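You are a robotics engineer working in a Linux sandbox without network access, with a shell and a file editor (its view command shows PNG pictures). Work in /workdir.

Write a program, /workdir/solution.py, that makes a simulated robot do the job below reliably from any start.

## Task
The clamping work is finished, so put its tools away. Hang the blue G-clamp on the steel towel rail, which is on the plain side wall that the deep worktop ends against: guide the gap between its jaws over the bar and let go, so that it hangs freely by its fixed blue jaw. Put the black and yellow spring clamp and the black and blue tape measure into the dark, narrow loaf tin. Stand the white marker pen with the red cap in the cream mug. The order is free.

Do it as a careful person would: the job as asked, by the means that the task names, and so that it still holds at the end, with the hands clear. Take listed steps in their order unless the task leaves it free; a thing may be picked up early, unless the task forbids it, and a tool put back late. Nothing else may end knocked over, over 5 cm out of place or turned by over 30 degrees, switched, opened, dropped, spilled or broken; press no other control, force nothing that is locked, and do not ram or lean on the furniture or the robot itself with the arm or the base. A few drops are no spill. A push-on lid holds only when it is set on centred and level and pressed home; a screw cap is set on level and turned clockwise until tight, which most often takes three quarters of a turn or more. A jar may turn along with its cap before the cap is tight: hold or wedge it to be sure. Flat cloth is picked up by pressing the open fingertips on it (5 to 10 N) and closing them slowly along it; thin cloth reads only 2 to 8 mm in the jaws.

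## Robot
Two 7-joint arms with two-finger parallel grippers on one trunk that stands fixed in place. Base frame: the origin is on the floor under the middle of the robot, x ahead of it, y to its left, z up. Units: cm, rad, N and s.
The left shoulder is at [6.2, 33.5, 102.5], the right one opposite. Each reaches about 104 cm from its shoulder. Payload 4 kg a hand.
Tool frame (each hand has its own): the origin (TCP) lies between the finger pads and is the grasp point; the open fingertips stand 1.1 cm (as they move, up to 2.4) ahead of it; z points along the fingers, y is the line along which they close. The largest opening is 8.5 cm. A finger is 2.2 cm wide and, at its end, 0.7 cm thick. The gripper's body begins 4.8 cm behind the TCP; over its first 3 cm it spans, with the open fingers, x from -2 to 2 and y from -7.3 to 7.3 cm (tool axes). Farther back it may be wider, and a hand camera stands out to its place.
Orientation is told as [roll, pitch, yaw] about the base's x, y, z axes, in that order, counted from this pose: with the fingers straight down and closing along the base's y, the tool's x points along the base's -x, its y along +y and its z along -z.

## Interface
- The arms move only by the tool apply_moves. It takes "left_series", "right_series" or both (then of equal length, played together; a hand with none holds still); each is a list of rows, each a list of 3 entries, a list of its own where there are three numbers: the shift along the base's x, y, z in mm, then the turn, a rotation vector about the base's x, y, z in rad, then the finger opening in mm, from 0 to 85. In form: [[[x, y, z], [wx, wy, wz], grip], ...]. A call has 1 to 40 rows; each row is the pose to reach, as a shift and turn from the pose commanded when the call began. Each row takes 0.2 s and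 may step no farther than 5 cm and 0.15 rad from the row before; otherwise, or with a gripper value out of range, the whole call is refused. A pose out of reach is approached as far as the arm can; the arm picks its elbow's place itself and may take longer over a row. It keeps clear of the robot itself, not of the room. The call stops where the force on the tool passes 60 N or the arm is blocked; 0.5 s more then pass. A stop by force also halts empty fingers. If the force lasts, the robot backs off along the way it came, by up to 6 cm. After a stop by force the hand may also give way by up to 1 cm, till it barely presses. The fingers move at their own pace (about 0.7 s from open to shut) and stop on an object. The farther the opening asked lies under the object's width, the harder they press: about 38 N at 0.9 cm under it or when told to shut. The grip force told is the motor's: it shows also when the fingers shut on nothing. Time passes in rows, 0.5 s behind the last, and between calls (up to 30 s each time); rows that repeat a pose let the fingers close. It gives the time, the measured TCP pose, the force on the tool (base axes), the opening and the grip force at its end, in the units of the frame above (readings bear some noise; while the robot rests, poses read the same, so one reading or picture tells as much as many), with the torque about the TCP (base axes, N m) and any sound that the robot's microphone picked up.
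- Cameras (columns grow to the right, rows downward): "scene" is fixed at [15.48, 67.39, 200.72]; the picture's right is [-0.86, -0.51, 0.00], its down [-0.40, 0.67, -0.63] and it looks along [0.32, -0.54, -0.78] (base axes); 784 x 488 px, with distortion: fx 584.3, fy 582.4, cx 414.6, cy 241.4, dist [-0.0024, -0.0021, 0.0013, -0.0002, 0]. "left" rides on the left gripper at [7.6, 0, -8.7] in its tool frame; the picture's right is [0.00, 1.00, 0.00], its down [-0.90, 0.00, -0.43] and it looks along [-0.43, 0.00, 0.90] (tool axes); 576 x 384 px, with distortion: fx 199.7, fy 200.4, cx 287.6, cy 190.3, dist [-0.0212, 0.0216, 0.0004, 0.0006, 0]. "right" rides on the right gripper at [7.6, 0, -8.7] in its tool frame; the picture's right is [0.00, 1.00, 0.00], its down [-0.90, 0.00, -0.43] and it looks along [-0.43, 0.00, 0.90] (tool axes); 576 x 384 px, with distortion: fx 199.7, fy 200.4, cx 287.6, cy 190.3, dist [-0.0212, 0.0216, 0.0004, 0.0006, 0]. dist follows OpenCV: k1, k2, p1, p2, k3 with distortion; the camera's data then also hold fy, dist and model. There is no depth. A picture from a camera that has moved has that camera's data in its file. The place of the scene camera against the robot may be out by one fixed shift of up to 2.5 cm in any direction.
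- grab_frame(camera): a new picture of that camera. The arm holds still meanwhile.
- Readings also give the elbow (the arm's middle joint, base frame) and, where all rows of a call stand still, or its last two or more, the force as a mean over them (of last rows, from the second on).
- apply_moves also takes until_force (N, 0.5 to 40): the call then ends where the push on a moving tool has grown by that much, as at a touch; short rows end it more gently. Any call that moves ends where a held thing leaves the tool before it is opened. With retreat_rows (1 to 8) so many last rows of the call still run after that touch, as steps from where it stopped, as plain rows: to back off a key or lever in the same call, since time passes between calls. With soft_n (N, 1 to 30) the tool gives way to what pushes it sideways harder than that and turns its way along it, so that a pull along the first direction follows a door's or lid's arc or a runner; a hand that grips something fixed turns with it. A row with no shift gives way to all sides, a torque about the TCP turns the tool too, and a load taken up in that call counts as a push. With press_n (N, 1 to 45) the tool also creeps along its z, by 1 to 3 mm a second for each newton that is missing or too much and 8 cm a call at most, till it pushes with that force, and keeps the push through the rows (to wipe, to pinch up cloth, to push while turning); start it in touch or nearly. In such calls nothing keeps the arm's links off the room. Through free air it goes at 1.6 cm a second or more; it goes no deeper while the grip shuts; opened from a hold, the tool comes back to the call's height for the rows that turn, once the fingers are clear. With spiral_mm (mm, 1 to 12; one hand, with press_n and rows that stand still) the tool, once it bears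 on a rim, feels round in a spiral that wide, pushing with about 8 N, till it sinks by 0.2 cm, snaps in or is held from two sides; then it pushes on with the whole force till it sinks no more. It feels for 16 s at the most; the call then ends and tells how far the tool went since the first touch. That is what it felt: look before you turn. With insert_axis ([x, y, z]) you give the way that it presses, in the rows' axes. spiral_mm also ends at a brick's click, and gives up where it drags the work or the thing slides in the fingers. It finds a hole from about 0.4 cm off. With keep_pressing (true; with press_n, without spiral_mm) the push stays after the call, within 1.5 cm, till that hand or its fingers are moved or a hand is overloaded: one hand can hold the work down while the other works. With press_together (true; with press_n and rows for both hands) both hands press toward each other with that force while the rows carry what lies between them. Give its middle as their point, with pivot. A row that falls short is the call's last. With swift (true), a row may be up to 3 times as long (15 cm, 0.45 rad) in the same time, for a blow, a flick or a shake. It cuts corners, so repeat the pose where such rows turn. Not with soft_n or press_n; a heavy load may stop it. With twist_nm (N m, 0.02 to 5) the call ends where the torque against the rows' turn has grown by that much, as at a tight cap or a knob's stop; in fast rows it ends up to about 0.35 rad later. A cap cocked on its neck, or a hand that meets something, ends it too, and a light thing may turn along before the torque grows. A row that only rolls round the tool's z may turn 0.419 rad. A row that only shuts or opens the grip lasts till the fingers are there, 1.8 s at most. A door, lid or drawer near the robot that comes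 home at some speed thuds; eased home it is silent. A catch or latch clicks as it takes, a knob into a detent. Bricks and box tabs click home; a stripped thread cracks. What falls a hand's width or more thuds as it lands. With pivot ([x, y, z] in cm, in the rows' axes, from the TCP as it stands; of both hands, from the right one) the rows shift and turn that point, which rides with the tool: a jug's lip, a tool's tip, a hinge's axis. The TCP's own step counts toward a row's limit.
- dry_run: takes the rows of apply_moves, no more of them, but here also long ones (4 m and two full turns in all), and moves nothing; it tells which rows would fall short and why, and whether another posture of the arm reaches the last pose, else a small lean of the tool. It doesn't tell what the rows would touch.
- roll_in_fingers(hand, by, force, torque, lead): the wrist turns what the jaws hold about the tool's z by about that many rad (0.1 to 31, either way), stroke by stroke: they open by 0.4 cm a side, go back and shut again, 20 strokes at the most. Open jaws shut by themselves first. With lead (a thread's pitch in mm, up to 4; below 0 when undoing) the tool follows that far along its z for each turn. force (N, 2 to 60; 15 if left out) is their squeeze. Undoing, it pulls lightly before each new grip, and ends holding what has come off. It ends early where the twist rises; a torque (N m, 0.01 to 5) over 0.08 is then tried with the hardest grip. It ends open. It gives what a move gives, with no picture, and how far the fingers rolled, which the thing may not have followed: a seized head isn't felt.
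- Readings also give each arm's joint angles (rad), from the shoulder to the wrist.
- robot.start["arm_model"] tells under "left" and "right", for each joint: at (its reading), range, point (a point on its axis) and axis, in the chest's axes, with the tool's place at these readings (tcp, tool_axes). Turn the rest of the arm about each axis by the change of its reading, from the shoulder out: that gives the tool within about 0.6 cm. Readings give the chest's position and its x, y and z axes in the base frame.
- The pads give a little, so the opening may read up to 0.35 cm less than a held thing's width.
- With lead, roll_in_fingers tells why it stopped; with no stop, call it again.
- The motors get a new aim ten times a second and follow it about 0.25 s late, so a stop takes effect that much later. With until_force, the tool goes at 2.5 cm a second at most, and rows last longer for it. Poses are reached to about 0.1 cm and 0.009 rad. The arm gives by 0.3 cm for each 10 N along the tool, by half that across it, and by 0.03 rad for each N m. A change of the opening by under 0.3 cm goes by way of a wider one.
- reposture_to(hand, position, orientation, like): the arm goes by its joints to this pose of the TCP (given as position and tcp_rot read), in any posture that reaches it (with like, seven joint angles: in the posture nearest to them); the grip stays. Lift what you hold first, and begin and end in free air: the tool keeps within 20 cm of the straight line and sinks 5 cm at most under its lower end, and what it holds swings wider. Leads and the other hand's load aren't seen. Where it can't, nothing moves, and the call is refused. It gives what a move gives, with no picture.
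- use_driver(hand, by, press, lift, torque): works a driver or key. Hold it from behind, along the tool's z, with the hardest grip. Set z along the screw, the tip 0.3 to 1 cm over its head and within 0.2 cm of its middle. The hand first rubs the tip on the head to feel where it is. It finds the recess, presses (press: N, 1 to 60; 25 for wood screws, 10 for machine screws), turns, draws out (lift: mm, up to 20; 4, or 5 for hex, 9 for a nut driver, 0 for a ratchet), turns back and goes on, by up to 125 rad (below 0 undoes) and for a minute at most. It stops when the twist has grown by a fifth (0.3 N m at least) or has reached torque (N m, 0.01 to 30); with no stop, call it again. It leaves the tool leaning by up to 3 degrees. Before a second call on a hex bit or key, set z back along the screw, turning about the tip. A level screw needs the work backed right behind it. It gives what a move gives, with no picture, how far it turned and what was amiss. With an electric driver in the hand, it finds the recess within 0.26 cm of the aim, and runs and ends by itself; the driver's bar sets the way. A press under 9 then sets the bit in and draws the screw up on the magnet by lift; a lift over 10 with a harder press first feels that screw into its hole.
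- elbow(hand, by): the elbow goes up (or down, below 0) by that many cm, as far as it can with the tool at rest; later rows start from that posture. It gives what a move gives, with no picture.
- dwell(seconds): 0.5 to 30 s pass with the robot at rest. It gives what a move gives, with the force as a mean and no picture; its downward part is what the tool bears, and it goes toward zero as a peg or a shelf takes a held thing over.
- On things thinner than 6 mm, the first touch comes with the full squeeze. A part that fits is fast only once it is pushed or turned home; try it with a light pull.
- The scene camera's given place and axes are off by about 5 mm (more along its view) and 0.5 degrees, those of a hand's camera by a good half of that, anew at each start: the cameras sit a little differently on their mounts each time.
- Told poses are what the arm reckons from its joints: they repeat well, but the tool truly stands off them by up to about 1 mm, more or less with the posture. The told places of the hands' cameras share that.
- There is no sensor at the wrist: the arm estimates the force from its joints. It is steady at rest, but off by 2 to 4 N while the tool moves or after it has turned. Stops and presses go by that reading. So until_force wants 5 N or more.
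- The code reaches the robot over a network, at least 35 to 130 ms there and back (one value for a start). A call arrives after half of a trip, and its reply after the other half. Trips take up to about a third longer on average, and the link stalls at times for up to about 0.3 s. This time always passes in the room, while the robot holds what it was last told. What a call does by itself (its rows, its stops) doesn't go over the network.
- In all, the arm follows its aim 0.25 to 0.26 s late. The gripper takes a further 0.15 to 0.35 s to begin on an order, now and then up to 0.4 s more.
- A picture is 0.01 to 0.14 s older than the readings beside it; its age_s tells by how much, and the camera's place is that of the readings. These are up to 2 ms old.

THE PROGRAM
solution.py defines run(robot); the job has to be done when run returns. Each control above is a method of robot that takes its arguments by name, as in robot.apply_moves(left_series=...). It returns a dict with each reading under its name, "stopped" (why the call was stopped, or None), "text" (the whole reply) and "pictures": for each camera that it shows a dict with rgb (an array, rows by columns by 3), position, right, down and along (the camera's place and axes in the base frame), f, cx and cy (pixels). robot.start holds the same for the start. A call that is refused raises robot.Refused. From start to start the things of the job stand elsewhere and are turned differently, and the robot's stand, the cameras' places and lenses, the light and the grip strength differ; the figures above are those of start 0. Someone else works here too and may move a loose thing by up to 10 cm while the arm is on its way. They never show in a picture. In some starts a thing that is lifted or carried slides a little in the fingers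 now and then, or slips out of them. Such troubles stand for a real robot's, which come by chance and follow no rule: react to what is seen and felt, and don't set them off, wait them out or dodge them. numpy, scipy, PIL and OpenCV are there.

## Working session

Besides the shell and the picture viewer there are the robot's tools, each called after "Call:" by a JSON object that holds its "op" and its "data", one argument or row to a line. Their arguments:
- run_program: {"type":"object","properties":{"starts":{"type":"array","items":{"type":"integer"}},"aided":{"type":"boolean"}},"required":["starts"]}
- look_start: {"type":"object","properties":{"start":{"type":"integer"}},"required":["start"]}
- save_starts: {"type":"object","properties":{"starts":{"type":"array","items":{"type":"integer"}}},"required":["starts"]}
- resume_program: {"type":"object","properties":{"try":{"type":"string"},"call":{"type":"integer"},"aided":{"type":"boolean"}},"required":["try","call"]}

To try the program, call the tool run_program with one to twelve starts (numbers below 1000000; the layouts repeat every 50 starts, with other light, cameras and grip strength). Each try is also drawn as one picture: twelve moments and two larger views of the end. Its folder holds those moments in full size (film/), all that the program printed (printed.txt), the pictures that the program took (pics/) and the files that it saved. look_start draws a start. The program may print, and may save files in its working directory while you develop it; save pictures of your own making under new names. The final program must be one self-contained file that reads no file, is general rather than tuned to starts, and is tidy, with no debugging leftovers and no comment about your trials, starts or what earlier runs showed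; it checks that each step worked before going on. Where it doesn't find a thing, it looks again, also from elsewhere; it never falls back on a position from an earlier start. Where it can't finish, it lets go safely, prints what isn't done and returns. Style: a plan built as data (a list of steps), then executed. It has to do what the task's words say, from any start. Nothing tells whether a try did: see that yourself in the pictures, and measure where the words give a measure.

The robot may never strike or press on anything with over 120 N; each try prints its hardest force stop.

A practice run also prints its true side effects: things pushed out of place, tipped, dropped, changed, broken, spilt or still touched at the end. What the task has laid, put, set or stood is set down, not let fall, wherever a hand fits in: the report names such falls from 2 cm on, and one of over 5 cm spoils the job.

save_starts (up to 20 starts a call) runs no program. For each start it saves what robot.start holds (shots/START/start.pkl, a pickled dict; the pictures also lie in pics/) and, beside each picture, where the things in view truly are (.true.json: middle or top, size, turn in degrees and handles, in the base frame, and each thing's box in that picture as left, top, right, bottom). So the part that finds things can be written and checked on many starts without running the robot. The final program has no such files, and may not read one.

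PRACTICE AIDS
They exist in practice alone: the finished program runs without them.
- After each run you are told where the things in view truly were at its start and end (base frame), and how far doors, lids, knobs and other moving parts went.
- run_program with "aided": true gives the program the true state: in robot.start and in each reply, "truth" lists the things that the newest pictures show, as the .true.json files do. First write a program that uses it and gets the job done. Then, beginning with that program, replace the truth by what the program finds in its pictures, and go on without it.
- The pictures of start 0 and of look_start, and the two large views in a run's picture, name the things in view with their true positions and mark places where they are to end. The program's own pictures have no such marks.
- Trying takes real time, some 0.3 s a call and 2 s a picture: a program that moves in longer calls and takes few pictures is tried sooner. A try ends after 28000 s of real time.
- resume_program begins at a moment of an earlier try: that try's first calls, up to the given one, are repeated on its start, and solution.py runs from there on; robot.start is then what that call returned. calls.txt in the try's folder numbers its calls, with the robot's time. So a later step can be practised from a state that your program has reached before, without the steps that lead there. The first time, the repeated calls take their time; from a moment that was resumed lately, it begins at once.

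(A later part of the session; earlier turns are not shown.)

```bash
cd /workdir && sed -n 288,442p src/h_planner.py
```

```text
        return shift((sunk - sunk[:, :1])[..., None] * Z) @ motions @ tools[:, None], holds

    def _pick_options(self, hand, name, liftings, holds):
        """Strokes that pinch a thing and lift it, away from the edge if there is room.

        The worktop shares the weight at first.
        """
        arm, weight, inward = self.rig.arms[hand], SHAPES[name].weight, shift(self.scene.inward(name))
        solids = self.scene.solids(name)

        def keys(batch):
            rising = list(np.moveaxis(liftings[batch], 1, 0))
            free = clearance(shift(2.5 * Z) @ inward @ rising[-1], HAND_BODY, solids, 2.0) > 1.2
            safer = arm.drawn_in(np.where(free[:, None, None], inward, np.eye(4)) @ rising[-1], weight)
            lifted = [arm.eased(shift(height * Z) @ safer) for height in (3.5, 12)]
            return np.stack(self._way_in(hand, rising[0]) + rising + [shift(2 * Z) @ rising[-1]] + lifted, axis=1)

        return Options(self._if_reached(hand, liftings, holds.costs), holds.widths, weight / 2, keys)

    def above(self, hand, tools):
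        return self.rig.arms[hand].eased(shift(12 * Z) @ tools)

    def _way_in(self, hand, tools):
        return [self.above(hand, tools), tools @ shift(-5 * Z)]

    def _if_reached(self, hand, series, costs):
        """The costs, made infinite where a series of tool poses leaves the arm's reach."""
        arm = self.rig.arms[hand]
        return np.where(arm.slack(arm.wrists(series)).min(axis=-1) > 1.2, costs, np.inf)

    def _risk(self, name, grasps, poses):
        """Cost of the chance that a thing turns in the fingers, or slides out where it would fall badly."""
        strain = grasps.strain(SHAPES[name], poses)
        return strain + self.scene.exposure(poses) * (3 * strain + 1.3 * grasps.pull(SHAPES[name], poses))

    def _place_options(self, hand, name, goals, grasps):
        """Every goal with every grasp: the way in, and then the hand drawn back."""
        arm, count = self.rig.arms[hand], len(grasps.costs)
        costs = goals.costs[:, None] + grasps.costs + self._risk(name, grasps, goals.ways[:, -1:])
        costs += self.scene.exposure(goals.ways[:, -1:]) * grasps.frailty(SHAPES[name])
        costs[clearance(goals.ways[:, 0], SHAPES[name].balls, [self._mount(each) for each in HANDS]) < 1.5] = np.inf
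        for key in (1, -1):
            costs[arm.slack(carry(goals.ways[:, key], arm.wrists(grasps.tools))) < 1.2] = np.inf
        costs[carry(goals.ways[:, -1], arm.wrists(grasps.tools))[..., 2] < WORKTOP + 8] = np.inf

        def keys(batch):
            tools = goals.ways[batch // count] @ grasps.tools[batch % count, None]
            tools[:, 0] = arm.eased(tools[:, 0])
            return np.concatenate([tools, tools[:, [-1, 0]] @ shift(-5 * Z)], axis=1)

        return Options(costs.ravel(), np.tile(grasps.widths, len(goals.costs)), SHAPES[name].weight, keys)

    def _direct_costs(self, hand, name, goals, grasps, each=True):
        """What it costs to bring the thing home in each grasp, or in the most promising ones."""
        groups = np.tile(np.arange(len(grasps.costs)), len(goals.costs))
        options = self._place_options(hand, name, goals, grasps)
        totals = self._rate(hand, options, self.scene.solids(name), groups * each)[0]
        return totals.reshape(-1, len(grasps.costs)).min(axis=0, initial=np.inf)

    def _passing_costs(self, name, grasps, onward):
        """What it costs to pass the thing from each grasp to each site grasp of the other hand, and go on."""
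        gaps = hand_gaps(grasps, self.site_grasps[name])
        costs = HANDOVER_COST + 0.3 * grasps.frailty(SHAPES[name])[:, None] + 0.5 * np.maximum(3 - gaps, 0) + onward
        return np.where(gaps > 0.8, costs, np.inf)

    def _onward_costs(self, hand, name, home):
        """What it costs a hand to bring the thing home from each site grasp: by itself, and with one more handover."""
        if (name, home) not in self.onward:
            grasps, goals = self.site_grasps[name], self.scene.goals(name, home)
            direct = {each: self._direct_costs(each, name, goals, grasps) for each in HANDS}
            passed = {each: grasps.costs + self._passing_costs(name, grasps, direct[other(each)]).min(axis=1)
                      for each in HANDS}
            self.onward[name, home] = {each: (direct[each], passed[each]) for each in HANDS}
        return self.onward[name, home][hand]

    def _homeward(self, hand, name, home, holds, passing, each=True):
        """What it costs to bring a thing home from each hold, by passing it to the other hand or else straight."""
        if passing:
            onward = np.minimum(*self._onward_costs(other(hand), name, home))
            return holds.costs + self._passing_costs(name, holds, onward).min(axis=1)
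        return self._direct_costs(hand, name, self.scene.goals(name, home), holds, each)

    def pick(self, name, home):
        """The best stroke to pick a thing up for its way home, if there is one, and the load that it gives."""
        rated, found = [], []
        self.onward.clear()
        for hand in HANDS:
            liftings, holds = self._liftings(name)
            options = self._pick_options(hand, name, liftings, holds)
            holds.costs, postures = self._rate(hand, options, self.scene.solids(name), np.arange(len(holds.costs)))
            good = np.argsort(holds.costs)[:min(120, np.isfinite(holds.costs).sum())]
            rated.append((hand, options, holds, postures, good))
        for passing in (False, True):
            for hand, options, holds, postures, good in [each for each in rated if len(each[-1])]:
                totals = np.full(len(holds.costs), np.inf)
                totals[good] = self._homeward(hand, name, home, holds[good], passing, each=False)
                stroke = next(self._strokes(hand, options, totals, postures), None)
                if stroke:
                    found.append((stroke, holds.load(name, stroke.index)))
            if any(stroke.cost < 2 * HANDOVER_COST for stroke, _ in found):
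                break
        return min(found, key=lambda each: each[0].cost, default=(None, None))

    def _drag_options(self, hand, name, count=40000):
        """Strokes in which the shut fingers reach behind a part of a thing and draw it nearer along the worktop."""
        pose, shape, arm, fingers = self.scene.poses[name], SHAPES[name], self.rig.arms[hand], finger_balls(0.0)
        balance = carry(pose, np.array([shape.balance]))[0]
        ranges = np.array([(-1.4, 1.4), (6, 18), (-7, 7), (-2, 2), (-0.6, 0.6), (0, 1.1), (0, 4)])
        veer, length, behind, aside, heading, lean, quarter = self.random.uniform(*ranges.T, (count, len(ranges))).T
        line = shift(balance) @ turn(Z, np.arctan2(*(balance - arm.shoulder)[1::-1]) + veer)
        tools = line @ shift(np.c_[behind, aside, 0 * aside]) @ turn(Z, heading - veer) @ turn(Y, -lean) @ FINGERS_DOWN
        tools = tools @ turn(Z, np.floor(quarter) * np.pi / 2) @ shift(-fingertip(0.0) * Z)
        tools[:, 2, 3] += WORKTOP + 0.3 - (carry(tools, fingers[:, :3])[..., 2] - fingers[:, 3]).min(axis=1)
        motions, costs = self.scene.sliding(name, -length[:, None] * line[:, :3, 0], np.zeros(count))
        ends = self._remoteness(motions[:, -1] @ pose)
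        costs += 0.25 * np.maximum(ends - EASY_REACH, 0) + 0.5 * abs(aside) + 0.2 * np.maximum(behind, 0) + lean ** 2
        fair = np.isfinite(self._if_reached(hand, tools[:, None], costs)) & (ends < self._remoteness(pose) - 4)
        tools, pulls, costs, direction = tools[fair], motions[fair, -1], costs[fair], -line[fair, :3, 0]
        room = np.array([clearance(shift(each * direction) @ tools, fingers, shape.solids(pose), 1.0)
                         for each in range(4)])
        costs = np.where((room[0] > 0.3) & (room.min(axis=0) < -0.4), costs + 4 * (1 - room[0]) ** 2, np.inf)
        drawn = shift((room < 0).argmax(axis=0)[:, None] * direction) @ pulls @ tools
        keys = np.stack([self.above(hand, tools), shift(4 * Z) @ tools, tools, drawn, self.above(hand, drawn)], axis=1)
        return Options(costs, np.full(len(costs), -PLAY), 0.0, lambda batch: keys[batch])

    def _remoteness(self, poses):
        """How far each pose is from the nearer shoulder."""
        return np.min([np.linalg.norm((poses[..., :3, 3] - arm.shoulder)[..., :2], axis=-1)
                       for arm in self.rig.arms.values()], axis=0)

    def _prospects(self, name, home, motions):
        """What it would cost to pick a thing up and bring it home if it were first moved by each motion."""
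        (liftings, holds), costs = self._liftings(name), np.full(len(motions), np.inf)
        liftings, holds = (each[np.argsort(holds.costs)[:120]] for each in (liftings, holds))
        for hand in HANDS:
            totals = np.minimum(*(self._homeward(hand, name, home, holds, passing) for passing in (False, True)))
            motion, hold = combinations(np.arange(len(motions)), np.argsort(totals)[:30])
            moved = motions[motion, None] @ liftings[hold]
            options = self._pick_options(hand, name, moved, replace(holds, costs=totals)[hold])
            np.minimum.at(costs, motion, self._rate(hand, options, self.scene.solids(name), motion)[0])
        return costs

    def _shunts(self, name, home, limit):
        """Strokes that pinch a thing and slide it to, or toward, where it can be picked for less than the limit."""
        pose, shape = self.scene.poses[name], SHAPES[name]
        along, depth, yaw = combinations(np.arange(-42, 43, 6), [-2, 1], np.radians(np.arange(-180, 181, 15)))
        depth = depth + self.scene.lane - (inverse(self.scene.bench) @ pose)[0, 3]
        motions, costs = self.scene.sliding(name, np.c_[depth, along] @ self.scene.bench[:3, :2].T, yaw)
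        costs += 0.02 * abs(along) + 0.1 * abs(yaw)
        motions, costs, places = (each[np.isfinite(costs)] for each in (motions, costs, np.c_[along, depth, 23 * yaw]))
        gains, near = np.minimum(self._prospects(name, home, motions[:, -1]) - limit, 1), cdist(places, places) < 7
        tools, holds = self._pinches(name)
        holds.costs += 0.3 * holds.strain(shape, pose)
        pinching = {hand: self._if_reached(hand, motions[:, -1:, None] @ tools[:, None], holds.costs) for hand in HANDS}
        onward = 3 * np.maximum(gains, near @ gains / near.sum(axis=1).max(initial=1))
```

```bash
cd /workdir && cat src/g_scene.py
```

```text
# ------------------------------------- what is where, and where it shall go

SPARE_PLACE = "worktop"
FAR_REACH = 81.0
TIN_FLOOR, MUG_FLOOR, MUG_RIM = 0.4, 0.7, 9.5
SEAT = np.array([7.0, 1.0, 0])
GAP_MIDDLE = 5.3
# How far from the middle of the mug the pen passes its rim, and how it leans.
PEN_STANCES = [(0.5, 0.0), (1.5, 0.0), (2.5, 0.14), (2.5, 0.28), (2.5, 0.4), (2.5, 0.52)]


def reach_to(place):
    """How far a place is from the nearer shoulder, seen from above."""
    return np.hypot(place[0] - 6, abs(place[1]) - 33)


WITHIN_REACH = np.array([(x, y) for x in (15, 45, 75, 105) for y in range(-105, 106, 30)
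                         if 15 < reach_to((x, y)) < 100], float)


@dataclass
class Goals:
    """Ways for a held thing, four poses each, that end where it is let go; and what each costs."""
    ways: np.ndarray
    costs: np.ndarray


def lowered(poses, costs, heights):
    return Goals(shift(np.array(heights)[:, None] * Z) @ poses[:, None], costs)


class Scene:
    """What is believed about the room. Poses are those of the things that no hand holds.

    A doubted thing needs a new look before it is relied on; an unproven one may yet turn out to be something else.
    """

    def __init__(self):
        self.poses, self.homes, self.last_seen, self.taken_from = {}, {}, {}, {}
        self.rail = self.bench = self.lane = self.length = None
        self.doubted, self.unproven, self.decoys = {RAIL}, {}, []

    def others(self, name):
        """Shapes and poses of all but a thing and its contents."""
        return [(SHAPES[each], pose) for each, pose in self.poses.items()
                if name not in (each, self.homes.get(each, ""))]

    def move(self, name, pose):
        """Notes where a thing rests; what has been put into it goes along."""
        old = self.poses.get(name, pose)
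        if SHAPES[name].symmetric and old[:3, 0] @ pose[:3, 0] < 0:
            pose = pose @ turn(Z, np.pi)
        for each in [each for each, home in self.homes.items() if home == name]:
            self.poses[each] = pose @ inverse(old) @ self.poses[each]
        self.poses[name] = pose
        if name not in self.unproven:
            self.last_seen[name] = pose

    def find(self, name, pose):
        """Notes a sighting of a missing thing, which is unproven unless the thing was last seen near there."""
        self.doubted.add(name)
        if not self.is_familiar(name, pose[:2, 3]):
            self.unproven[name] = pose
        self.move(name, pose)

    def prove(self, name):
        self.unproven.pop(name, None)
        self.doubted.discard(name)
        self.last_seen[name] = self.poses[name]

    def is_familiar(self, name, place):
        return name in self.last_seen and np.linalg.norm(self.last_seen[name][:2, 3] - place) < 20

    def lies_in(self, name, home):
        """Whether a thing that is thought to rest on the worktop is within the walls of its home."""
        if home not in SHAPES:
            return False
        return SHAPES[home].parts[0].box.at(self.poses[home]).distance(self.poses[name][:3, 3] + Z) < 0

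    def forget(self, name):
        """Takes a thing for missing; if it was unproven, its first and last place count as those of look-alikes."""
        if name in self.unproven:
            self.decoys += [self.unproven.pop(name)[:2, 3], self.poses[name][:2, 3]]
        self.poses.pop(name, None)
        self.homes.pop(name, None)

    def solids(self, but=None):
        return [solid for shape, pose in self.others(but) for solid in shape.solids(pose)]

    def outline_bench(self):
        """Sets the bench's frame (on the worktop, level with the foremost thing, x to the back) and its free lane.

        The worktop is known to reach as far from the rail as things rest on it.
        """
        resting = [pose[:3, 3] for pose in {**self.poses, **self.taken_from}.values() if pose[2, 3] < WORKTOP + 4]
        places = carry(inverse(self.rail), np.array(resting or [80 * X]))
        depths, lengths, _ = places[abs(places[:, 0] - np.sort(places[:, 0])[len(places) // 2]) < 17].T
        foremost = depths[abs(depths).argmin()]
        self.bench = self.rail @ shift(foremost, 0, WORKTOP - self.rail[2, 3]) @ turn(Z, 0 if foremost > 0 else np.pi)
        self.lane, self.length = abs(depths.mean() - foremost) - 1, lengths.max()

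    def fittings(self):
        """The wall and the rail."""
        if self.rail is None:
            return []
        parts = [rod("", (-RAIL_HALF, 0, 0), (RAIL_HALF, 0, 0), 2 * RAIL_RADIUS)]
        parts += [rod("", (x, RAIL_RADIUS, 0), (x, -RAIL_DEPTH, 0), 2.4 * RAIL_RADIUS) for x in (-RAIL_HALF, RAIL_HALF)]
        wall = Box(shift(0, -RAIL_DEPTH - 50, 0), (300, 50, 300))
        return [box.at(self.rail) for box in [wall] + [part.box for part in parts]]

    def room(self):
        """All that is fixed, with a rising allowance for whatever stands at the back of the worktop."""
        worktop, behind = Box(shift(0, 0, WORKTOP - 50), (300, 300, 50)), Box(shift(-75, 0, 100), (50, 300, 200))
        solids = TRUNK + self.fittings() + [worktop, behind]
        if self.bench is not None:
            solids += [Box(self.bench @ shift(74, 0, 0), (50, 300, 5)),
                       Box(self.bench @ shift(27, 0, 5) @ turn(Y, -np.pi / 4) @ shift(0, 0, -50), (300, 300, 50))]
        return solids

    def no_fly(self):
        """The layers over the worktop in which loose things may stand: low ones in front, tall ones at the back."""
        if self.bench is None:
            return [Box(shift(0, 0, WORKTOP), (300, 300, 10.5))]
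        return [Box(self.bench @ shift(100 + depth, 0, 0), (100, 300, top)) for depth, top in ((-10, 10.5), (30, 27))]

    def exposure(self, poses, caution=0):
        """How badly a thing would fall from each pose, from 0 low over the worktop to 1 high up or over the floor."""
        bench = shift(45, 0, WORKTOP) if self.bench is None else self.bench
        depth, _, height = np.moveaxis((inverse(bench) @ poses)[..., :3, 3], -1, 0)
        return np.maximum(ramp(depth, 1 + caution, -4), ramp(height, 30 - 1.5 * caution, 50))

    def inward(self, name):
        """The shift that takes a thing away from the worktop's edge as far as there is room for it."""
        if self.bench is None:
            return np.zeros(3)
        poses = shift(np.arange(1, 6)[:, None] * self.bench[:3, 0]) @ self.poses[name]
        free = clearance(poses, SHAPES[name].balls, self.solids(name)) > 0
        useful = free & ((inverse(self.bench) @ poses)[:, 0, 3] < 9)
        return np.cumprod(useful).sum() * self.bench[:3, 0]

    def sliding(self, name, offsets, yaws):
        """Motions that slide a thing about its balance point in five stages, and their costs.

        It must keep off the edges, the back of the worktop and other things.
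        """
        pose, shape, solids = self.poses[name], SHAPES[name], self.solids(name) + self.fittings()
        balance, shares = (pose @ shift(shape.balance))[:3, 3], np.linspace(0.2, 1, 5)
        places = balance + shares[:, None] * offsets[:, None]
        motions = shift(places) @ turn(Z, shares * yaws[:, None]) @ shift(-balance)
        start, end = ((inverse(self.bench) @ each)[..., 0, 3] - self.lane for each in (pose, motions[:, -1] @ pose))
        lengths = (inverse(self.rail) @ motions[:, -1] @ pose)[:, 1, 3]
        fair = (end > min(start, -3)) & (end < max(start, 4)) & (lengths < self.length - 1)
        room = np.full(len(end), -1.0)
        room[fair] = clearance(motions[fair] @ pose, shape.balls, solids).min(axis=1)
        free = room > np.clip(clearance(pose, shape.balls, solids), 0, 2)
        return motions, np.where(free, 0.04 * end ** 2 + 0.1 * (6 - room) ** 2, np.inf)

    def is_plausible(self, place):
        """Whether a place is on the worktop, within reach and not taken by a look-alike."""
        taken = any(np.linalg.norm(place - decoy) < 7 for decoy in self.decoys)
        if taken or reach_to(place) > 110:
            return False
        return self.bench is None or (inverse(self.bench) @ shift(*place, WORKTOP))[0, 3] > -16

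    def search_places(self, name):
        """Where to look for a missing thing, beginning where it was last seen or else among the other things."""
        known = [self.last_seen[name]] if name in self.last_seen else list(self.poses.values())
        origin = np.mean([pose[:2, 3] for pose in known] or [(60, 0)], axis=0)
        return sorted([origin, *WITHIN_REACH],
                      key=lambda place: (not self.is_plausible(place), np.linalg.norm(place - origin)))

    def landmarks(self, name):
        """Points that a camera should take in to see a thing or the rail."""
        if name == RAIL:
            return carry(self.rail, RAIL_LINE[::2])
        corners = SHAPES[name].corners
        return carry(self.poses[name], corners[::len(corners) // 14 | 1])

    def goals(self, name, home):
        return {RAIL: self._on_rail, TIN: self._in_tin, MUG: self._in_mug, SPARE_PLACE: self._set_aside}[home](name)

    def settled_poses(self, name, home):
        """Poses in which a thing may have come to rest on the rail or in the mug."""
        if home == RAIL:
            along, skew, seat = combinations(np.arange(-18, 18.1, 0.75), np.radians(np.arange(-50, 51, 20)),
                                             [-1.5, 0, 1])
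            hooks = SEAT + seat[:, None] * Y
            swing = np.arctan2(*(hooks - SHAPES[name].balance)[:, 1::-1].T)
            on_bar = self.rail @ shift(along[:, None] * X) @ turn(Z, skew)
            return on_bar @ turn(Y, -np.pi / 2) @ turn(Z, -swing) @ shift(-hooks)
        yaw, (out, lean) = np.radians(np.arange(0, 360, 15))[:, None], np.array(PEN_STANCES).T
        rim = shift(self.poses[MUG][:3, 3]) @ turn(Z, yaw) @ shift(out[:, None] * X + MUG_RIM * Z)
        rim = rim @ turn(Y, lean - np.pi / 2)
        return (rim @ shift((6.7 - (MUG_RIM - MUG_FLOOR) / np.cos(lean))[:, None] * X)).reshape(-1, 4, 4)

    def _on_rail(self, name):
        """The gap between the jaws passes level over the bar, and then the fixed jaw comes down on it."""
        along, skew, tip, lean = combinations([-15, -11, -6, 0, 6, 11, 15], np.radians([-35, -25, -12, 0, 12, 25, 35]),
                                              np.radians([-4, 4, 14]), np.radians([-20, -10, 0, 10, 20]))
        seats = SEAT - (1 / np.cos(skew) - 1)[:, None] * 1.2 * Y
        on_bar = shift(along[:, None] * X) @ turn(Y, lean) @ turn(X, tip) @ turn(Z, skew)
        seated = on_bar @ turn(Y, -np.pi / 2) @ shift(-seats)
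        lift = SEAT[0] - GAP_MIDDLE
        offsets = np.array([(0, 10.5, lift), (0, 7, lift), (0, 0, lift), (0, 0, 0)])
        ways = self.rail @ shift(along[:, None, None] * X) @ turn(X, tip)[:, None]
        ways = ways @ shift(offsets) @ turn(X, -tip)[:, None]
        costs = (along / 18) ** 2 + 2 * skew ** 2 + 6 * skew ** 4 + 3 * abs(tip - 0.07) + 2 * abs(lean) + 6 * lean ** 2
        return Goals(ways @ shift(-along[:, None, None] * X) @ seated[:, None], costs)

    def _in_mug(self, name):
        """The pen goes in cap up, foot first."""
        leans = np.radians([-20, -10, 0, 10, 20])
        yaw, a, b = combinations(np.radians(np.arange(0, 360, 15)), leans[1:-1], leans)
        poses = turn(Z, yaw) @ turn(X, a) @ turn(Y, b - np.pi / 2) @ shift(2.3 * X)
        poses[:, 2, 3] += MUG_FLOOR - carry(poses, SHAPES[name].corners)[..., 2].min(axis=1)
        return lowered(shift(self.poses[MUG][:3, 3]) @ poses, 1.5 * abs(a) + 6 * b ** 2, [12, MUG_RIM, 5, 0])

    def _tilted(self, shape, yaws, steepest=45):
        """The resting attitudes with the tilts that a far reach calls for, and their resting heights."""
        degrees = yaws, range(-steepest, steepest + 1, 9), range(-24, 25, 12)
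        rest, yaw, a, b = combinations(range(len(shape.rests)), *map(np.radians, degrees))
        attitudes = np.array(shape.rests)[rest]
        heights = attitudes[:, 2, 3].copy()
        attitudes[:, 2, 3] = 0
        return turn(X, a) @ turn(Y, b) @ turn(Z, yaw) @ attitudes, heights, 0.8 * np.hypot(a, b)

    def _set_aside(self, name):
        shape = SHAPES[name]
        poses, heights, costs = self._tilted(shape, range(0, 360, 30))
        poses[:, 2, 3] = -carry(poses, shape.corners)[..., 2].min(axis=1)
        costs = costs + 0.6 * (poses[:, 2, 3] - heights)
        index, x, y = combinations(np.argsort(costs)[:300], [-4, 0, 4], [-4, 0, 4])
        poses = shift(*self.taken_from[name][:2, 3], WORKTOP) @ shift(np.c_[x, y, 0 * x]) @ poses[index]
        free = clearance(poses, shape.balls, self.solids(name)) > 0.5
        return lowered(poses[free], (costs[index] + 0.15 * np.hypot(x, y))[free], [12, 8, 4.5, 0])

    def _tin_relief(self, scale):
        """Heights of the tin's floor, walls and contents on a grid about its middle."""
        x, y = np.meshgrid(np.arange(-20 * scale, 20 * scale) / scale, np.arange(-20 * scale, 20 * scale) / scale)
        relief = (TIN_FLOOR + 6.2 * np.maximum(np.maximum(abs(x) - 10.5, abs(y) - 4.6), 0)).astype(np.float32)
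        for name in [name for name, home in self.homes.items() if home == TIN]:
            corners = carry(inverse(self.poses[TIN]) @ self.poses[name], SHAPES[name].corners)
            hull, layer = cv2.convexHull(((corners[:, :2] + 20) * scale).astype(np.int32)), np.zeros_like(relief)
            cv2.fillConvexPoly(layer, hull, corners[:, 2].max())
            relief = np.maximum(relief, layer)
        return relief

    def _in_tin(self, name, scale=5):
        """The thing is lowered onto the relief; low, roomy places near an end of the tin cost least.

        A far tin is reached only with the hand leaning, so a flat thing may then go in askew and on edge.
        """
        shape, relief = SHAPES[name], self._tin_relief(scale)
        if len(shape.rests) == 1 and reach_to(self.poses[TIN][:2, 3]) > FAR_REACH:
            attitudes, heights, tilts = self._tilted(shape, np.r_[-30:31:15, 150:211:15], steepest=72)
        else:
            attitudes, heights, tilts = self._tilted(shape, range(0, 360, 90))
        x, y = combinations(np.arange(-8.8, 8.9, 0.8), np.arange(-2.4, 2.5, 0.6))
        widened = cv2.dilate(relief, np.ones((7, 7)))
        poses, costs = [], []
        for attitude, height, tilt in zip(attitudes, heights, tilts):
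            points = carry(attitude, shape.corners)
            columns, rows = (np.round((points[:, i] + offset[:, None] + 20) * scale).astype(int)
                             for i, offset in enumerate((x, y)))
            z, roomy_z = ((levels[rows, columns] - points[:, 2]).max(axis=1) for levels in (relief, widened))
            drop = z - TIN_FLOOR - height
            from_end = np.maximum(10.3 - abs(x) - abs(points[:, 0]).max(), 0)
            cost = tilt + (0.6 + 0.3 * drop) * drop + 0.15 * (roomy_z - z) + 0.15 * from_end
            for i in np.argsort(cost)[:40]:
                for above in (0, 1, 2, 3):
                    if drop[i] + above < 4.4 and cost[i] < 7:
                        poses.append(shift(x[i], y[i], z[i] + above) @ attitude)
                        costs.append(cost[i] + (0.8 + 0.25 * above) * above)
        return lowered(self.poses[TIN] @ np.reshape(poses, (-1, 4, 4)), np.array(costs), [12, 8, 4.5, 0])
```

```bash
cd /workdir && cat src/d_vision.py
```

```text
# ------------------------------------------------------------------- vision

COLOUR_WEIGHTS = {"blue": 1.0, "yellow": 1.0, "red": 1.0, "red-dot": 1.0, "cream": 1.0,
                  "dark": 0.6, "hollow": 0.6, "shaded": 0.5, "steel": 0.4, "white": 0.3}


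class Picture:
    """A camera picture as hue and lightness, with the distance at which the robot blocks each pixel."""

    def __init__(self, data, robot_balls):
        self.eye = np.array(data["position"], float)
        self.axes = np.array([data["right"], data["down"], data["along"]], float).T
        self.focal = np.array([data["f"], data.get("fy", data["f"])])
        self.centre = np.array([data["cx"], data["cy"]])
        self.lens = data.get("dist", np.zeros(5))
        logs = np.log(cv2.GaussianBlur(np.asarray(data["rgb"], np.float32), (0, 0), 0.7) + 6)
        self.light = logs.mean(axis=2)
        hue = logs[..., :2] - logs[..., 1:]
        hue -= np.median(hue[self.light > np.median(self.light)], axis=0)
        self.cover = self._cover(robot_balls)
        self.layers = np.dstack([hue, self.light, self.cover])

    def _cover(self, balls):
        rows, columns = self.light.shape
        rays = self.rays(np.dstack(np.meshgrid(np.arange(1.5, columns, 4), np.arange(1.5, rows, 4))))
        cover = np.full(rays.shape[:2], 999, np.float32)
        for centre, radius in zip(balls[:, :3] - self.eye, balls[:, 3]):
            distance = np.linalg.norm(centre)
            if distance > radius + 2:
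                hit = rays @ centre > np.sqrt(distance ** 2 - radius ** 2)
                cover[hit] = np.minimum(cover[hit], distance - radius)
        return cv2.resize(cover, (columns, rows), interpolation=cv2.INTER_NEAREST)

    def rays(self, pixels):
        plane = (pixels - self.centre) / self.focal
        return unit(plane @ self.axes[:, :2].T + self.axes[:, 2])

    def pixels(self, points):
        local = ((points - self.eye) @ self.axes).astype(np.float32)
        depth = np.maximum(local[..., 2], 1e-3)
        x, y = np.clip(local[..., 0] / depth, -3, 3), np.clip(local[..., 1] / depth, -3, 3)
        k1, k2, p1, p2, k3 = map(float, self.lens)
        r = np.minimum(x * x + y * y, 3.5)
        scale = 1 + r * (k1 + r * (k2 + r * k3))
        u = (x * scale + 2 * p1 * x * y + p2 * (r + 2 * x * x)) * float(self.focal[0]) + float(self.centre[0])
        v = (y * scale + 2 * p2 * x * y + p1 * (r + 2 * y * y)) * float(self.focal[1]) + float(self.centre[1])
        return np.where(local[..., 2] > 1, u, np.float32(-9)), v

    def sample(self, layers, points):
        """The layers' values where a grid of points appears; zero outside the picture."""
        return cv2.remap(layers, *self.pixels(points), cv2.INTER_LINEAR)


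def colour_maps(reddish, yellowish, light, glint, sparkle):
    """How surely each pixel shows each colour, from 0 to 1.

    light is relative to the wider surroundings and glint to the nearest ones; sparkle is fine contrast.
    """
    blue = ramp(-yellowish - 0.5 * reddish, 0.10, 0.30)
    yellow = ramp(yellowish - np.maximum(reddish - 0.2, 0), 0.20, 0.50)
    red = ramp(reddish - 0.7 * np.maximum(yellowish, 0), 0.15, 0.50)
    cream = ramp(yellowish, 0.03, 0.11) * ramp(reddish - 0.4 * yellowish, 0.14, 0.06)
    plain = 1 - np.maximum(np.maximum(blue, yellow), red)
    dark = plain * ramp(light, -0.35, -0.85)
    return {"blue": blue, "yellow": yellow, "red": red, "red-dot": red, "cream": cream,
            "shaded": cream * ramp(light, -0.15, -0.5), "dark": dark, "hollow": dark,
            "white": plain * ramp(glint, 0.0, 0.08), "steel": plain * ramp(sparkle, 0.015, 0.06)}


@dataclass
class Sighting:
    """match: how well the visible share of the thing has its colours; outline: how well its edges fit."""
    pose: np.ndarray = None
    match: float = 0.0
    visible: float = 0.0
    outline: float = 0.0

    @property
    def merit(self):
        return self.match * self.visible + min(self.match, 0.15) * (1 - self.visible)

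    @property
    def rank(self):
        return self.merit + self.outline

    @property
    def likeness(self):
        """How good the match is, however much of the thing shows."""
        return self.match + self.outline / max(self.visible, 0.5)

    def refutes(self, rival):
        """Whether it is clearly the better one, and not merely because the other is hidden."""
        return rival.visible > 0.3 and self.match > rival.match + 0.1 and self.rank > rival.rank + 0.25


class Patch:
    """The part of a picture that falls on a square plane, made ready to compare with one shape."""

    def __init__(self, picture, shape, plane, half, scale, others):
        self.shape, self.plane, self.scale, self.middle = shape, plane, scale, int(half * scale)
        self.to_plane = inverse(plane)
        self.eye = carry(self.to_plane, picture.eye[None])[0]
        self.offsets = np.arange(-self.middle, self.middle + 1) / scale
        points = plane[:3, 3] + self.offsets[None, :, None] * plane[:3, 0] + self.offsets[:, None, None] * plane[:3, 1]
        reddish, yellowish, light, cover = np.moveaxis(picture.sample(picture.layers, points), -1, 0)
        free = cover > np.linalg.norm(points - picture.eye, axis=-1) + 3
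        light = np.where(free, light - np.percentile(light[free], 75), 0) if free.any() else 0 * light
        maps = colour_maps(reddish, yellowish, light, light - self._blur(light, 1.2),
                           self._blur(abs(light - self._blur(light, 0.4)), 0.25))
        shown = np.dstack([maps[colour] for colour in shape.colours]).astype(np.float32)
        telling = np.array([COLOUR_WEIGHTS[colour] == 1 for colour in shape.colours])
        self.known = free[..., None] | (telling & (shown > 0.5))
        for neighbour, pose in others:
            outline = cv2.dilate(self.draw(pose, neighbour).max(axis=2), np.ones((3, 3))) > 0
            nearer = np.linalg.norm(pose[:3, 3] - picture.eye) < np.linalg.norm(plane[:3, 3] - picture.eye) + 4
            if nearer and not (neighbour.walls and neighbour.parts[0].box.at(pose).distance(plane[:3, 3]) < 0):
                self.known[outline] &= telling & (shown[outline] > 0.5)
            self.known[outline] &= [colour.replace("hollow", "dark") not in neighbour.colours
                                    for colour in shape.colours]
        self.shown = np.where(self.known, shown, 0).astype(np.float32)
        self.weights = np.array([COLOUR_WEIGHTS[colour] for colour in shape.colours], np.float32)
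        by_light = [colour in ("dark", "hollow") for colour in shape.colours]
        relief = (np.where(by_light, -3 * light[..., None], self.shown) * self.known).astype(np.float32)
        relief -= self._known_mean(relief, 0.6)
        by_contrast = [colour in ("steel", "white") for colour in shape.colours]
        usual = np.maximum(self._known_mean(self.shown, 2.5) * by_contrast, 0.5) if any(by_contrast) else 0.5
        self.gain = (self.known * self.weights * (self.shown - usual + relief)).astype(np.float32)

    def _blur(self, layers, width):
        return cv2.GaussianBlur(layers, (0, 0), width * self.scale).reshape(layers.shape)

    def _known_mean(self, layers, width):
        return self._blur(layers, width) / np.maximum(self._blur(self.known.astype(np.float32), width), 1e-3)

    def draw(self, pose, shape=None):
        """One layer for each of the shape's colours, set where the camera would see it."""
        shape, local = shape or self.shape, self.to_plane @ pose
        rays = carry(local, shape.corners) - self.eye
        reach = abs(self.eye[2]) / np.maximum(-np.sign(self.eye[2]) * rays[:, 2], 0.5)
        spots = (((self.eye[:2] + rays[:, :2] * reach[:, None]) * self.scale + self.middle) * 16).astype(np.int32)
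        canvas = np.zeros((len(self.offsets), len(self.offsets), len(shape.colours)), np.float32)
        for i in np.argsort(-np.linalg.norm(carry(local, shape.middles) - self.eye, axis=1)):
            hull = cv2.convexHull(spots[shape.spans[i]:shape.spans[i + 1]])
            cv2.fillConvexPoly(canvas, hull, shape.paints[i], shift=4)
        return canvas

    def fit(self, pose):
        """Area by which the picture bears a pose out."""
        return float(np.vdot(self.draw(pose), self.gain)) / self.scale ** 2

    def _ring(self, canvas):
        layer = canvas[..., self.shape.colours.index(self.shape.key)]
        inner, outer = (cv2.dilate(layer, cv2.getStructuringElement(cv2.MORPH_ELLIPSE, (size, size)))
                        for size in (2 * int(width * self.scale) + 1 for width in (0.8, 2.8)))
        return outer - inner

    def judge(self, pose):
        """The sighting of the thing at a pose. A crisp outline makes up for colour that an edge-on view lacks."""
        canvas, key = self.draw(pose), self.shape.colours.index(self.shape.key)
        visible = (canvas * self.known).sum(axis=(0, 1))
        matched = (canvas * self.shown).sum(axis=(0, 1)) / (visible + 0.1 * self.scale ** 2)
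        ring = self._ring(canvas) * self.known[..., key]
        spill = (ring * self.shown[..., key]).sum() / (ring.sum() + 1)
        match = min(matched[key], np.average(matched, weights=self.weights * (visible > 0) + 1e-6)) - spill
        areas = canvas.sum(axis=(0, 1)) + 1
        outline = np.vdot(canvas, self.gain) / (areas @ self.weights)
        share = np.average(visible / areas, weights=self.weights)
        return Sighting(pose, max(match, min(outline, 1.5 * match)), share, outline)

    def sweep(self, pose):
        """A rough match for the pose shifted to each pixel of the plane."""
        canvas, key = self.draw(pose), self.shape.colours.index(self.shape.key)
        ring = self._ring(canvas)
        areas = canvas.sum(axis=(0, 1))
        weights = self.weights * (areas > 3 * self.scale ** 2)
        stencil = canvas / (areas + 1) * weights / (weights.sum() + 0.01)
        stencil[..., key] -= ring / (ring.sum() + 1)
        rows, columns = np.nonzero(stencil.any(axis=2))
        top, left = rows.min(initial=self.middle), columns.min(initial=self.middle)
        stencil = stencil[top:rows.max(initial=self.middle) + 1, left:columns.max(initial=self.middle) + 1]
        shown = np.where(self.known, self.shown, np.float32(0.25))
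        anchor = int(self.middle - left), int(self.middle - top)
        return sum(cv2.filter2D(shown[..., i], -1, stencil[..., i], anchor=anchor) for i in range(len(self.weights)))


def polish(score, pose, frame, freedoms, step=0.7, lever=6.0):
    """Climbs to the best pose nearby; freedoms index the frame's three shifts and three turns."""
    def moved(amounts):
        motion = np.zeros(6)
        motion[freedoms] = amounts
        change = shift(motion[:3])
        change[:3, :3] = cv2.Rodrigues(motion[3:] / lever)[0]
        return frame @ change @ inverse(frame) @ pose

    best = np.zeros(len(freedoms))
    for size in (step, -step / 2):
        simplex = best + size * np.eye(len(best) + 1, len(best), -1)
        best = minimize(lambda amounts: -score(moved(amounts)), best, method="Nelder-Mead",
                        options={"initial_simplex": simplex, "xatol": 0.06, "fatol": np.inf}).x
    return moved(best)


def close_patch(picture, shape, poses, others):
    """A patch that faces the camera and takes in the thing at a pose, or at each of several."""
    places = carry(poses, shape.centre[None]).reshape(-1, 3)
    middle = places.mean(axis=0)
    half = shape.radius + 4 + np.linalg.norm(places - middle, axis=1).max()
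    plane = facing(middle, middle - picture.eye, picture.axes[:, 0])
    return Patch(picture, shape, plane, half, min(5.0, 100 / half), others)


def settle(shape, picture, pose, others):
    """Fits a thing that rests on a level surface near a given pose."""
    patch = close_patch(picture, shape, pose, others)
    return patch.judge(polish(patch.fit, pose, shift(pose[:3, 3]), [0, 1, 5]))


def prop_up(shape, picture, sighting, others):
    """The sighting, or a clearly better one in which the thing leans on something, its lowest corner on the worktop."""
    if sighting.visible < 0.5:
        return sighting
    middle = carry(sighting.pose, shape.centre[None])[0]
    patch, sight = close_patch(picture, shape, sighting.pose, others), unit(picture.eye - middle)

    def grounded(pose):
        return shift(sight * (WORKTOP - carry(pose, shape.corners)[:, 2].min()) / max(sight[2], 0.3)) @ pose

    def score(pose):
        return patch.fit(grounded(pose)) - 2 * np.linalg.norm(pose[2, :3] - sighting.pose[2, :3]) ** 2

    seeds = about(middle, 0.35 * np.array([0 * X, X, -X, Y, -Y])) @ sighting.pose
    fits = [polish(score, seed, shift(middle), [0, 1, 3, 4, 5]) for seed in seeds]
    best = patch.judge(grounded(max(fits, key=score)))
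    leans = np.linalg.norm((best.pose - sighting.pose)[2, :3]) > 0.25
    return best if leans and best.rank > sighting.rank + 0.06 else sighting


def guesses(shape, picture, place, reach, others, level):
    """Rough matches (score, pose) for a thing that rests within reach of a place."""
    plane = shift(place[0], place[1], level + carry(shape.rests[0], shape.centre[None])[0, 2])
    patch = Patch(picture, shape, plane, reach + shape.radius + 3, min(2.5, 22 / shape.radius), others)
    if patch.shown[..., shape.colours.index(shape.key)].max() < 0.5:
        return
    yaws = np.radians(np.arange(0, 180 if shape.symmetric else 360, 12))
    poses = np.array([flat(place[0], place[1], yaw, level) @ rest for rest in shape.rests for yaw in yaws])
    scores = np.array([patch.sweep(pose) for pose in poses])
    xs, ys = np.meshgrid(patch.offsets, patch.offsets)
    scores[:, np.maximum(abs(xs), abs(ys)) > reach] = -9
    for _ in range(5):
        index, row, column = np.unravel_index(scores.argmax(), scores.shape)
        x, y = xs[row, column], ys[row, column]
        yield scores[index, row, column], shift(x, y, 0) @ poses[index]
        alike = apart(poses, poses[index])[1] < 0.7
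        scores[alike[:, None, None] & (np.hypot(xs - x, ys - y) < shape.radius / 2)] = -9


def seek(shape, picture, places, reach, others, level=WORKTOP, allowed=lambda place: True):
    """The best match for a thing that rests near one of the places, if anything there has its colour."""
    rough = [guess for place in places for guess in guesses(shape, picture, place, reach, others, level)]
    rough = sorted((guess for guess in rough if allowed(guess[1][:2, 3])), key=lambda guess: -guess[0])
    sightings = [settle(shape, picture, pose, others) for score, pose in rough[:8] if score > rough[0][0] - 0.25]
    return max(sightings, key=lambda sighting: sighting.rank, default=Sighting())
```

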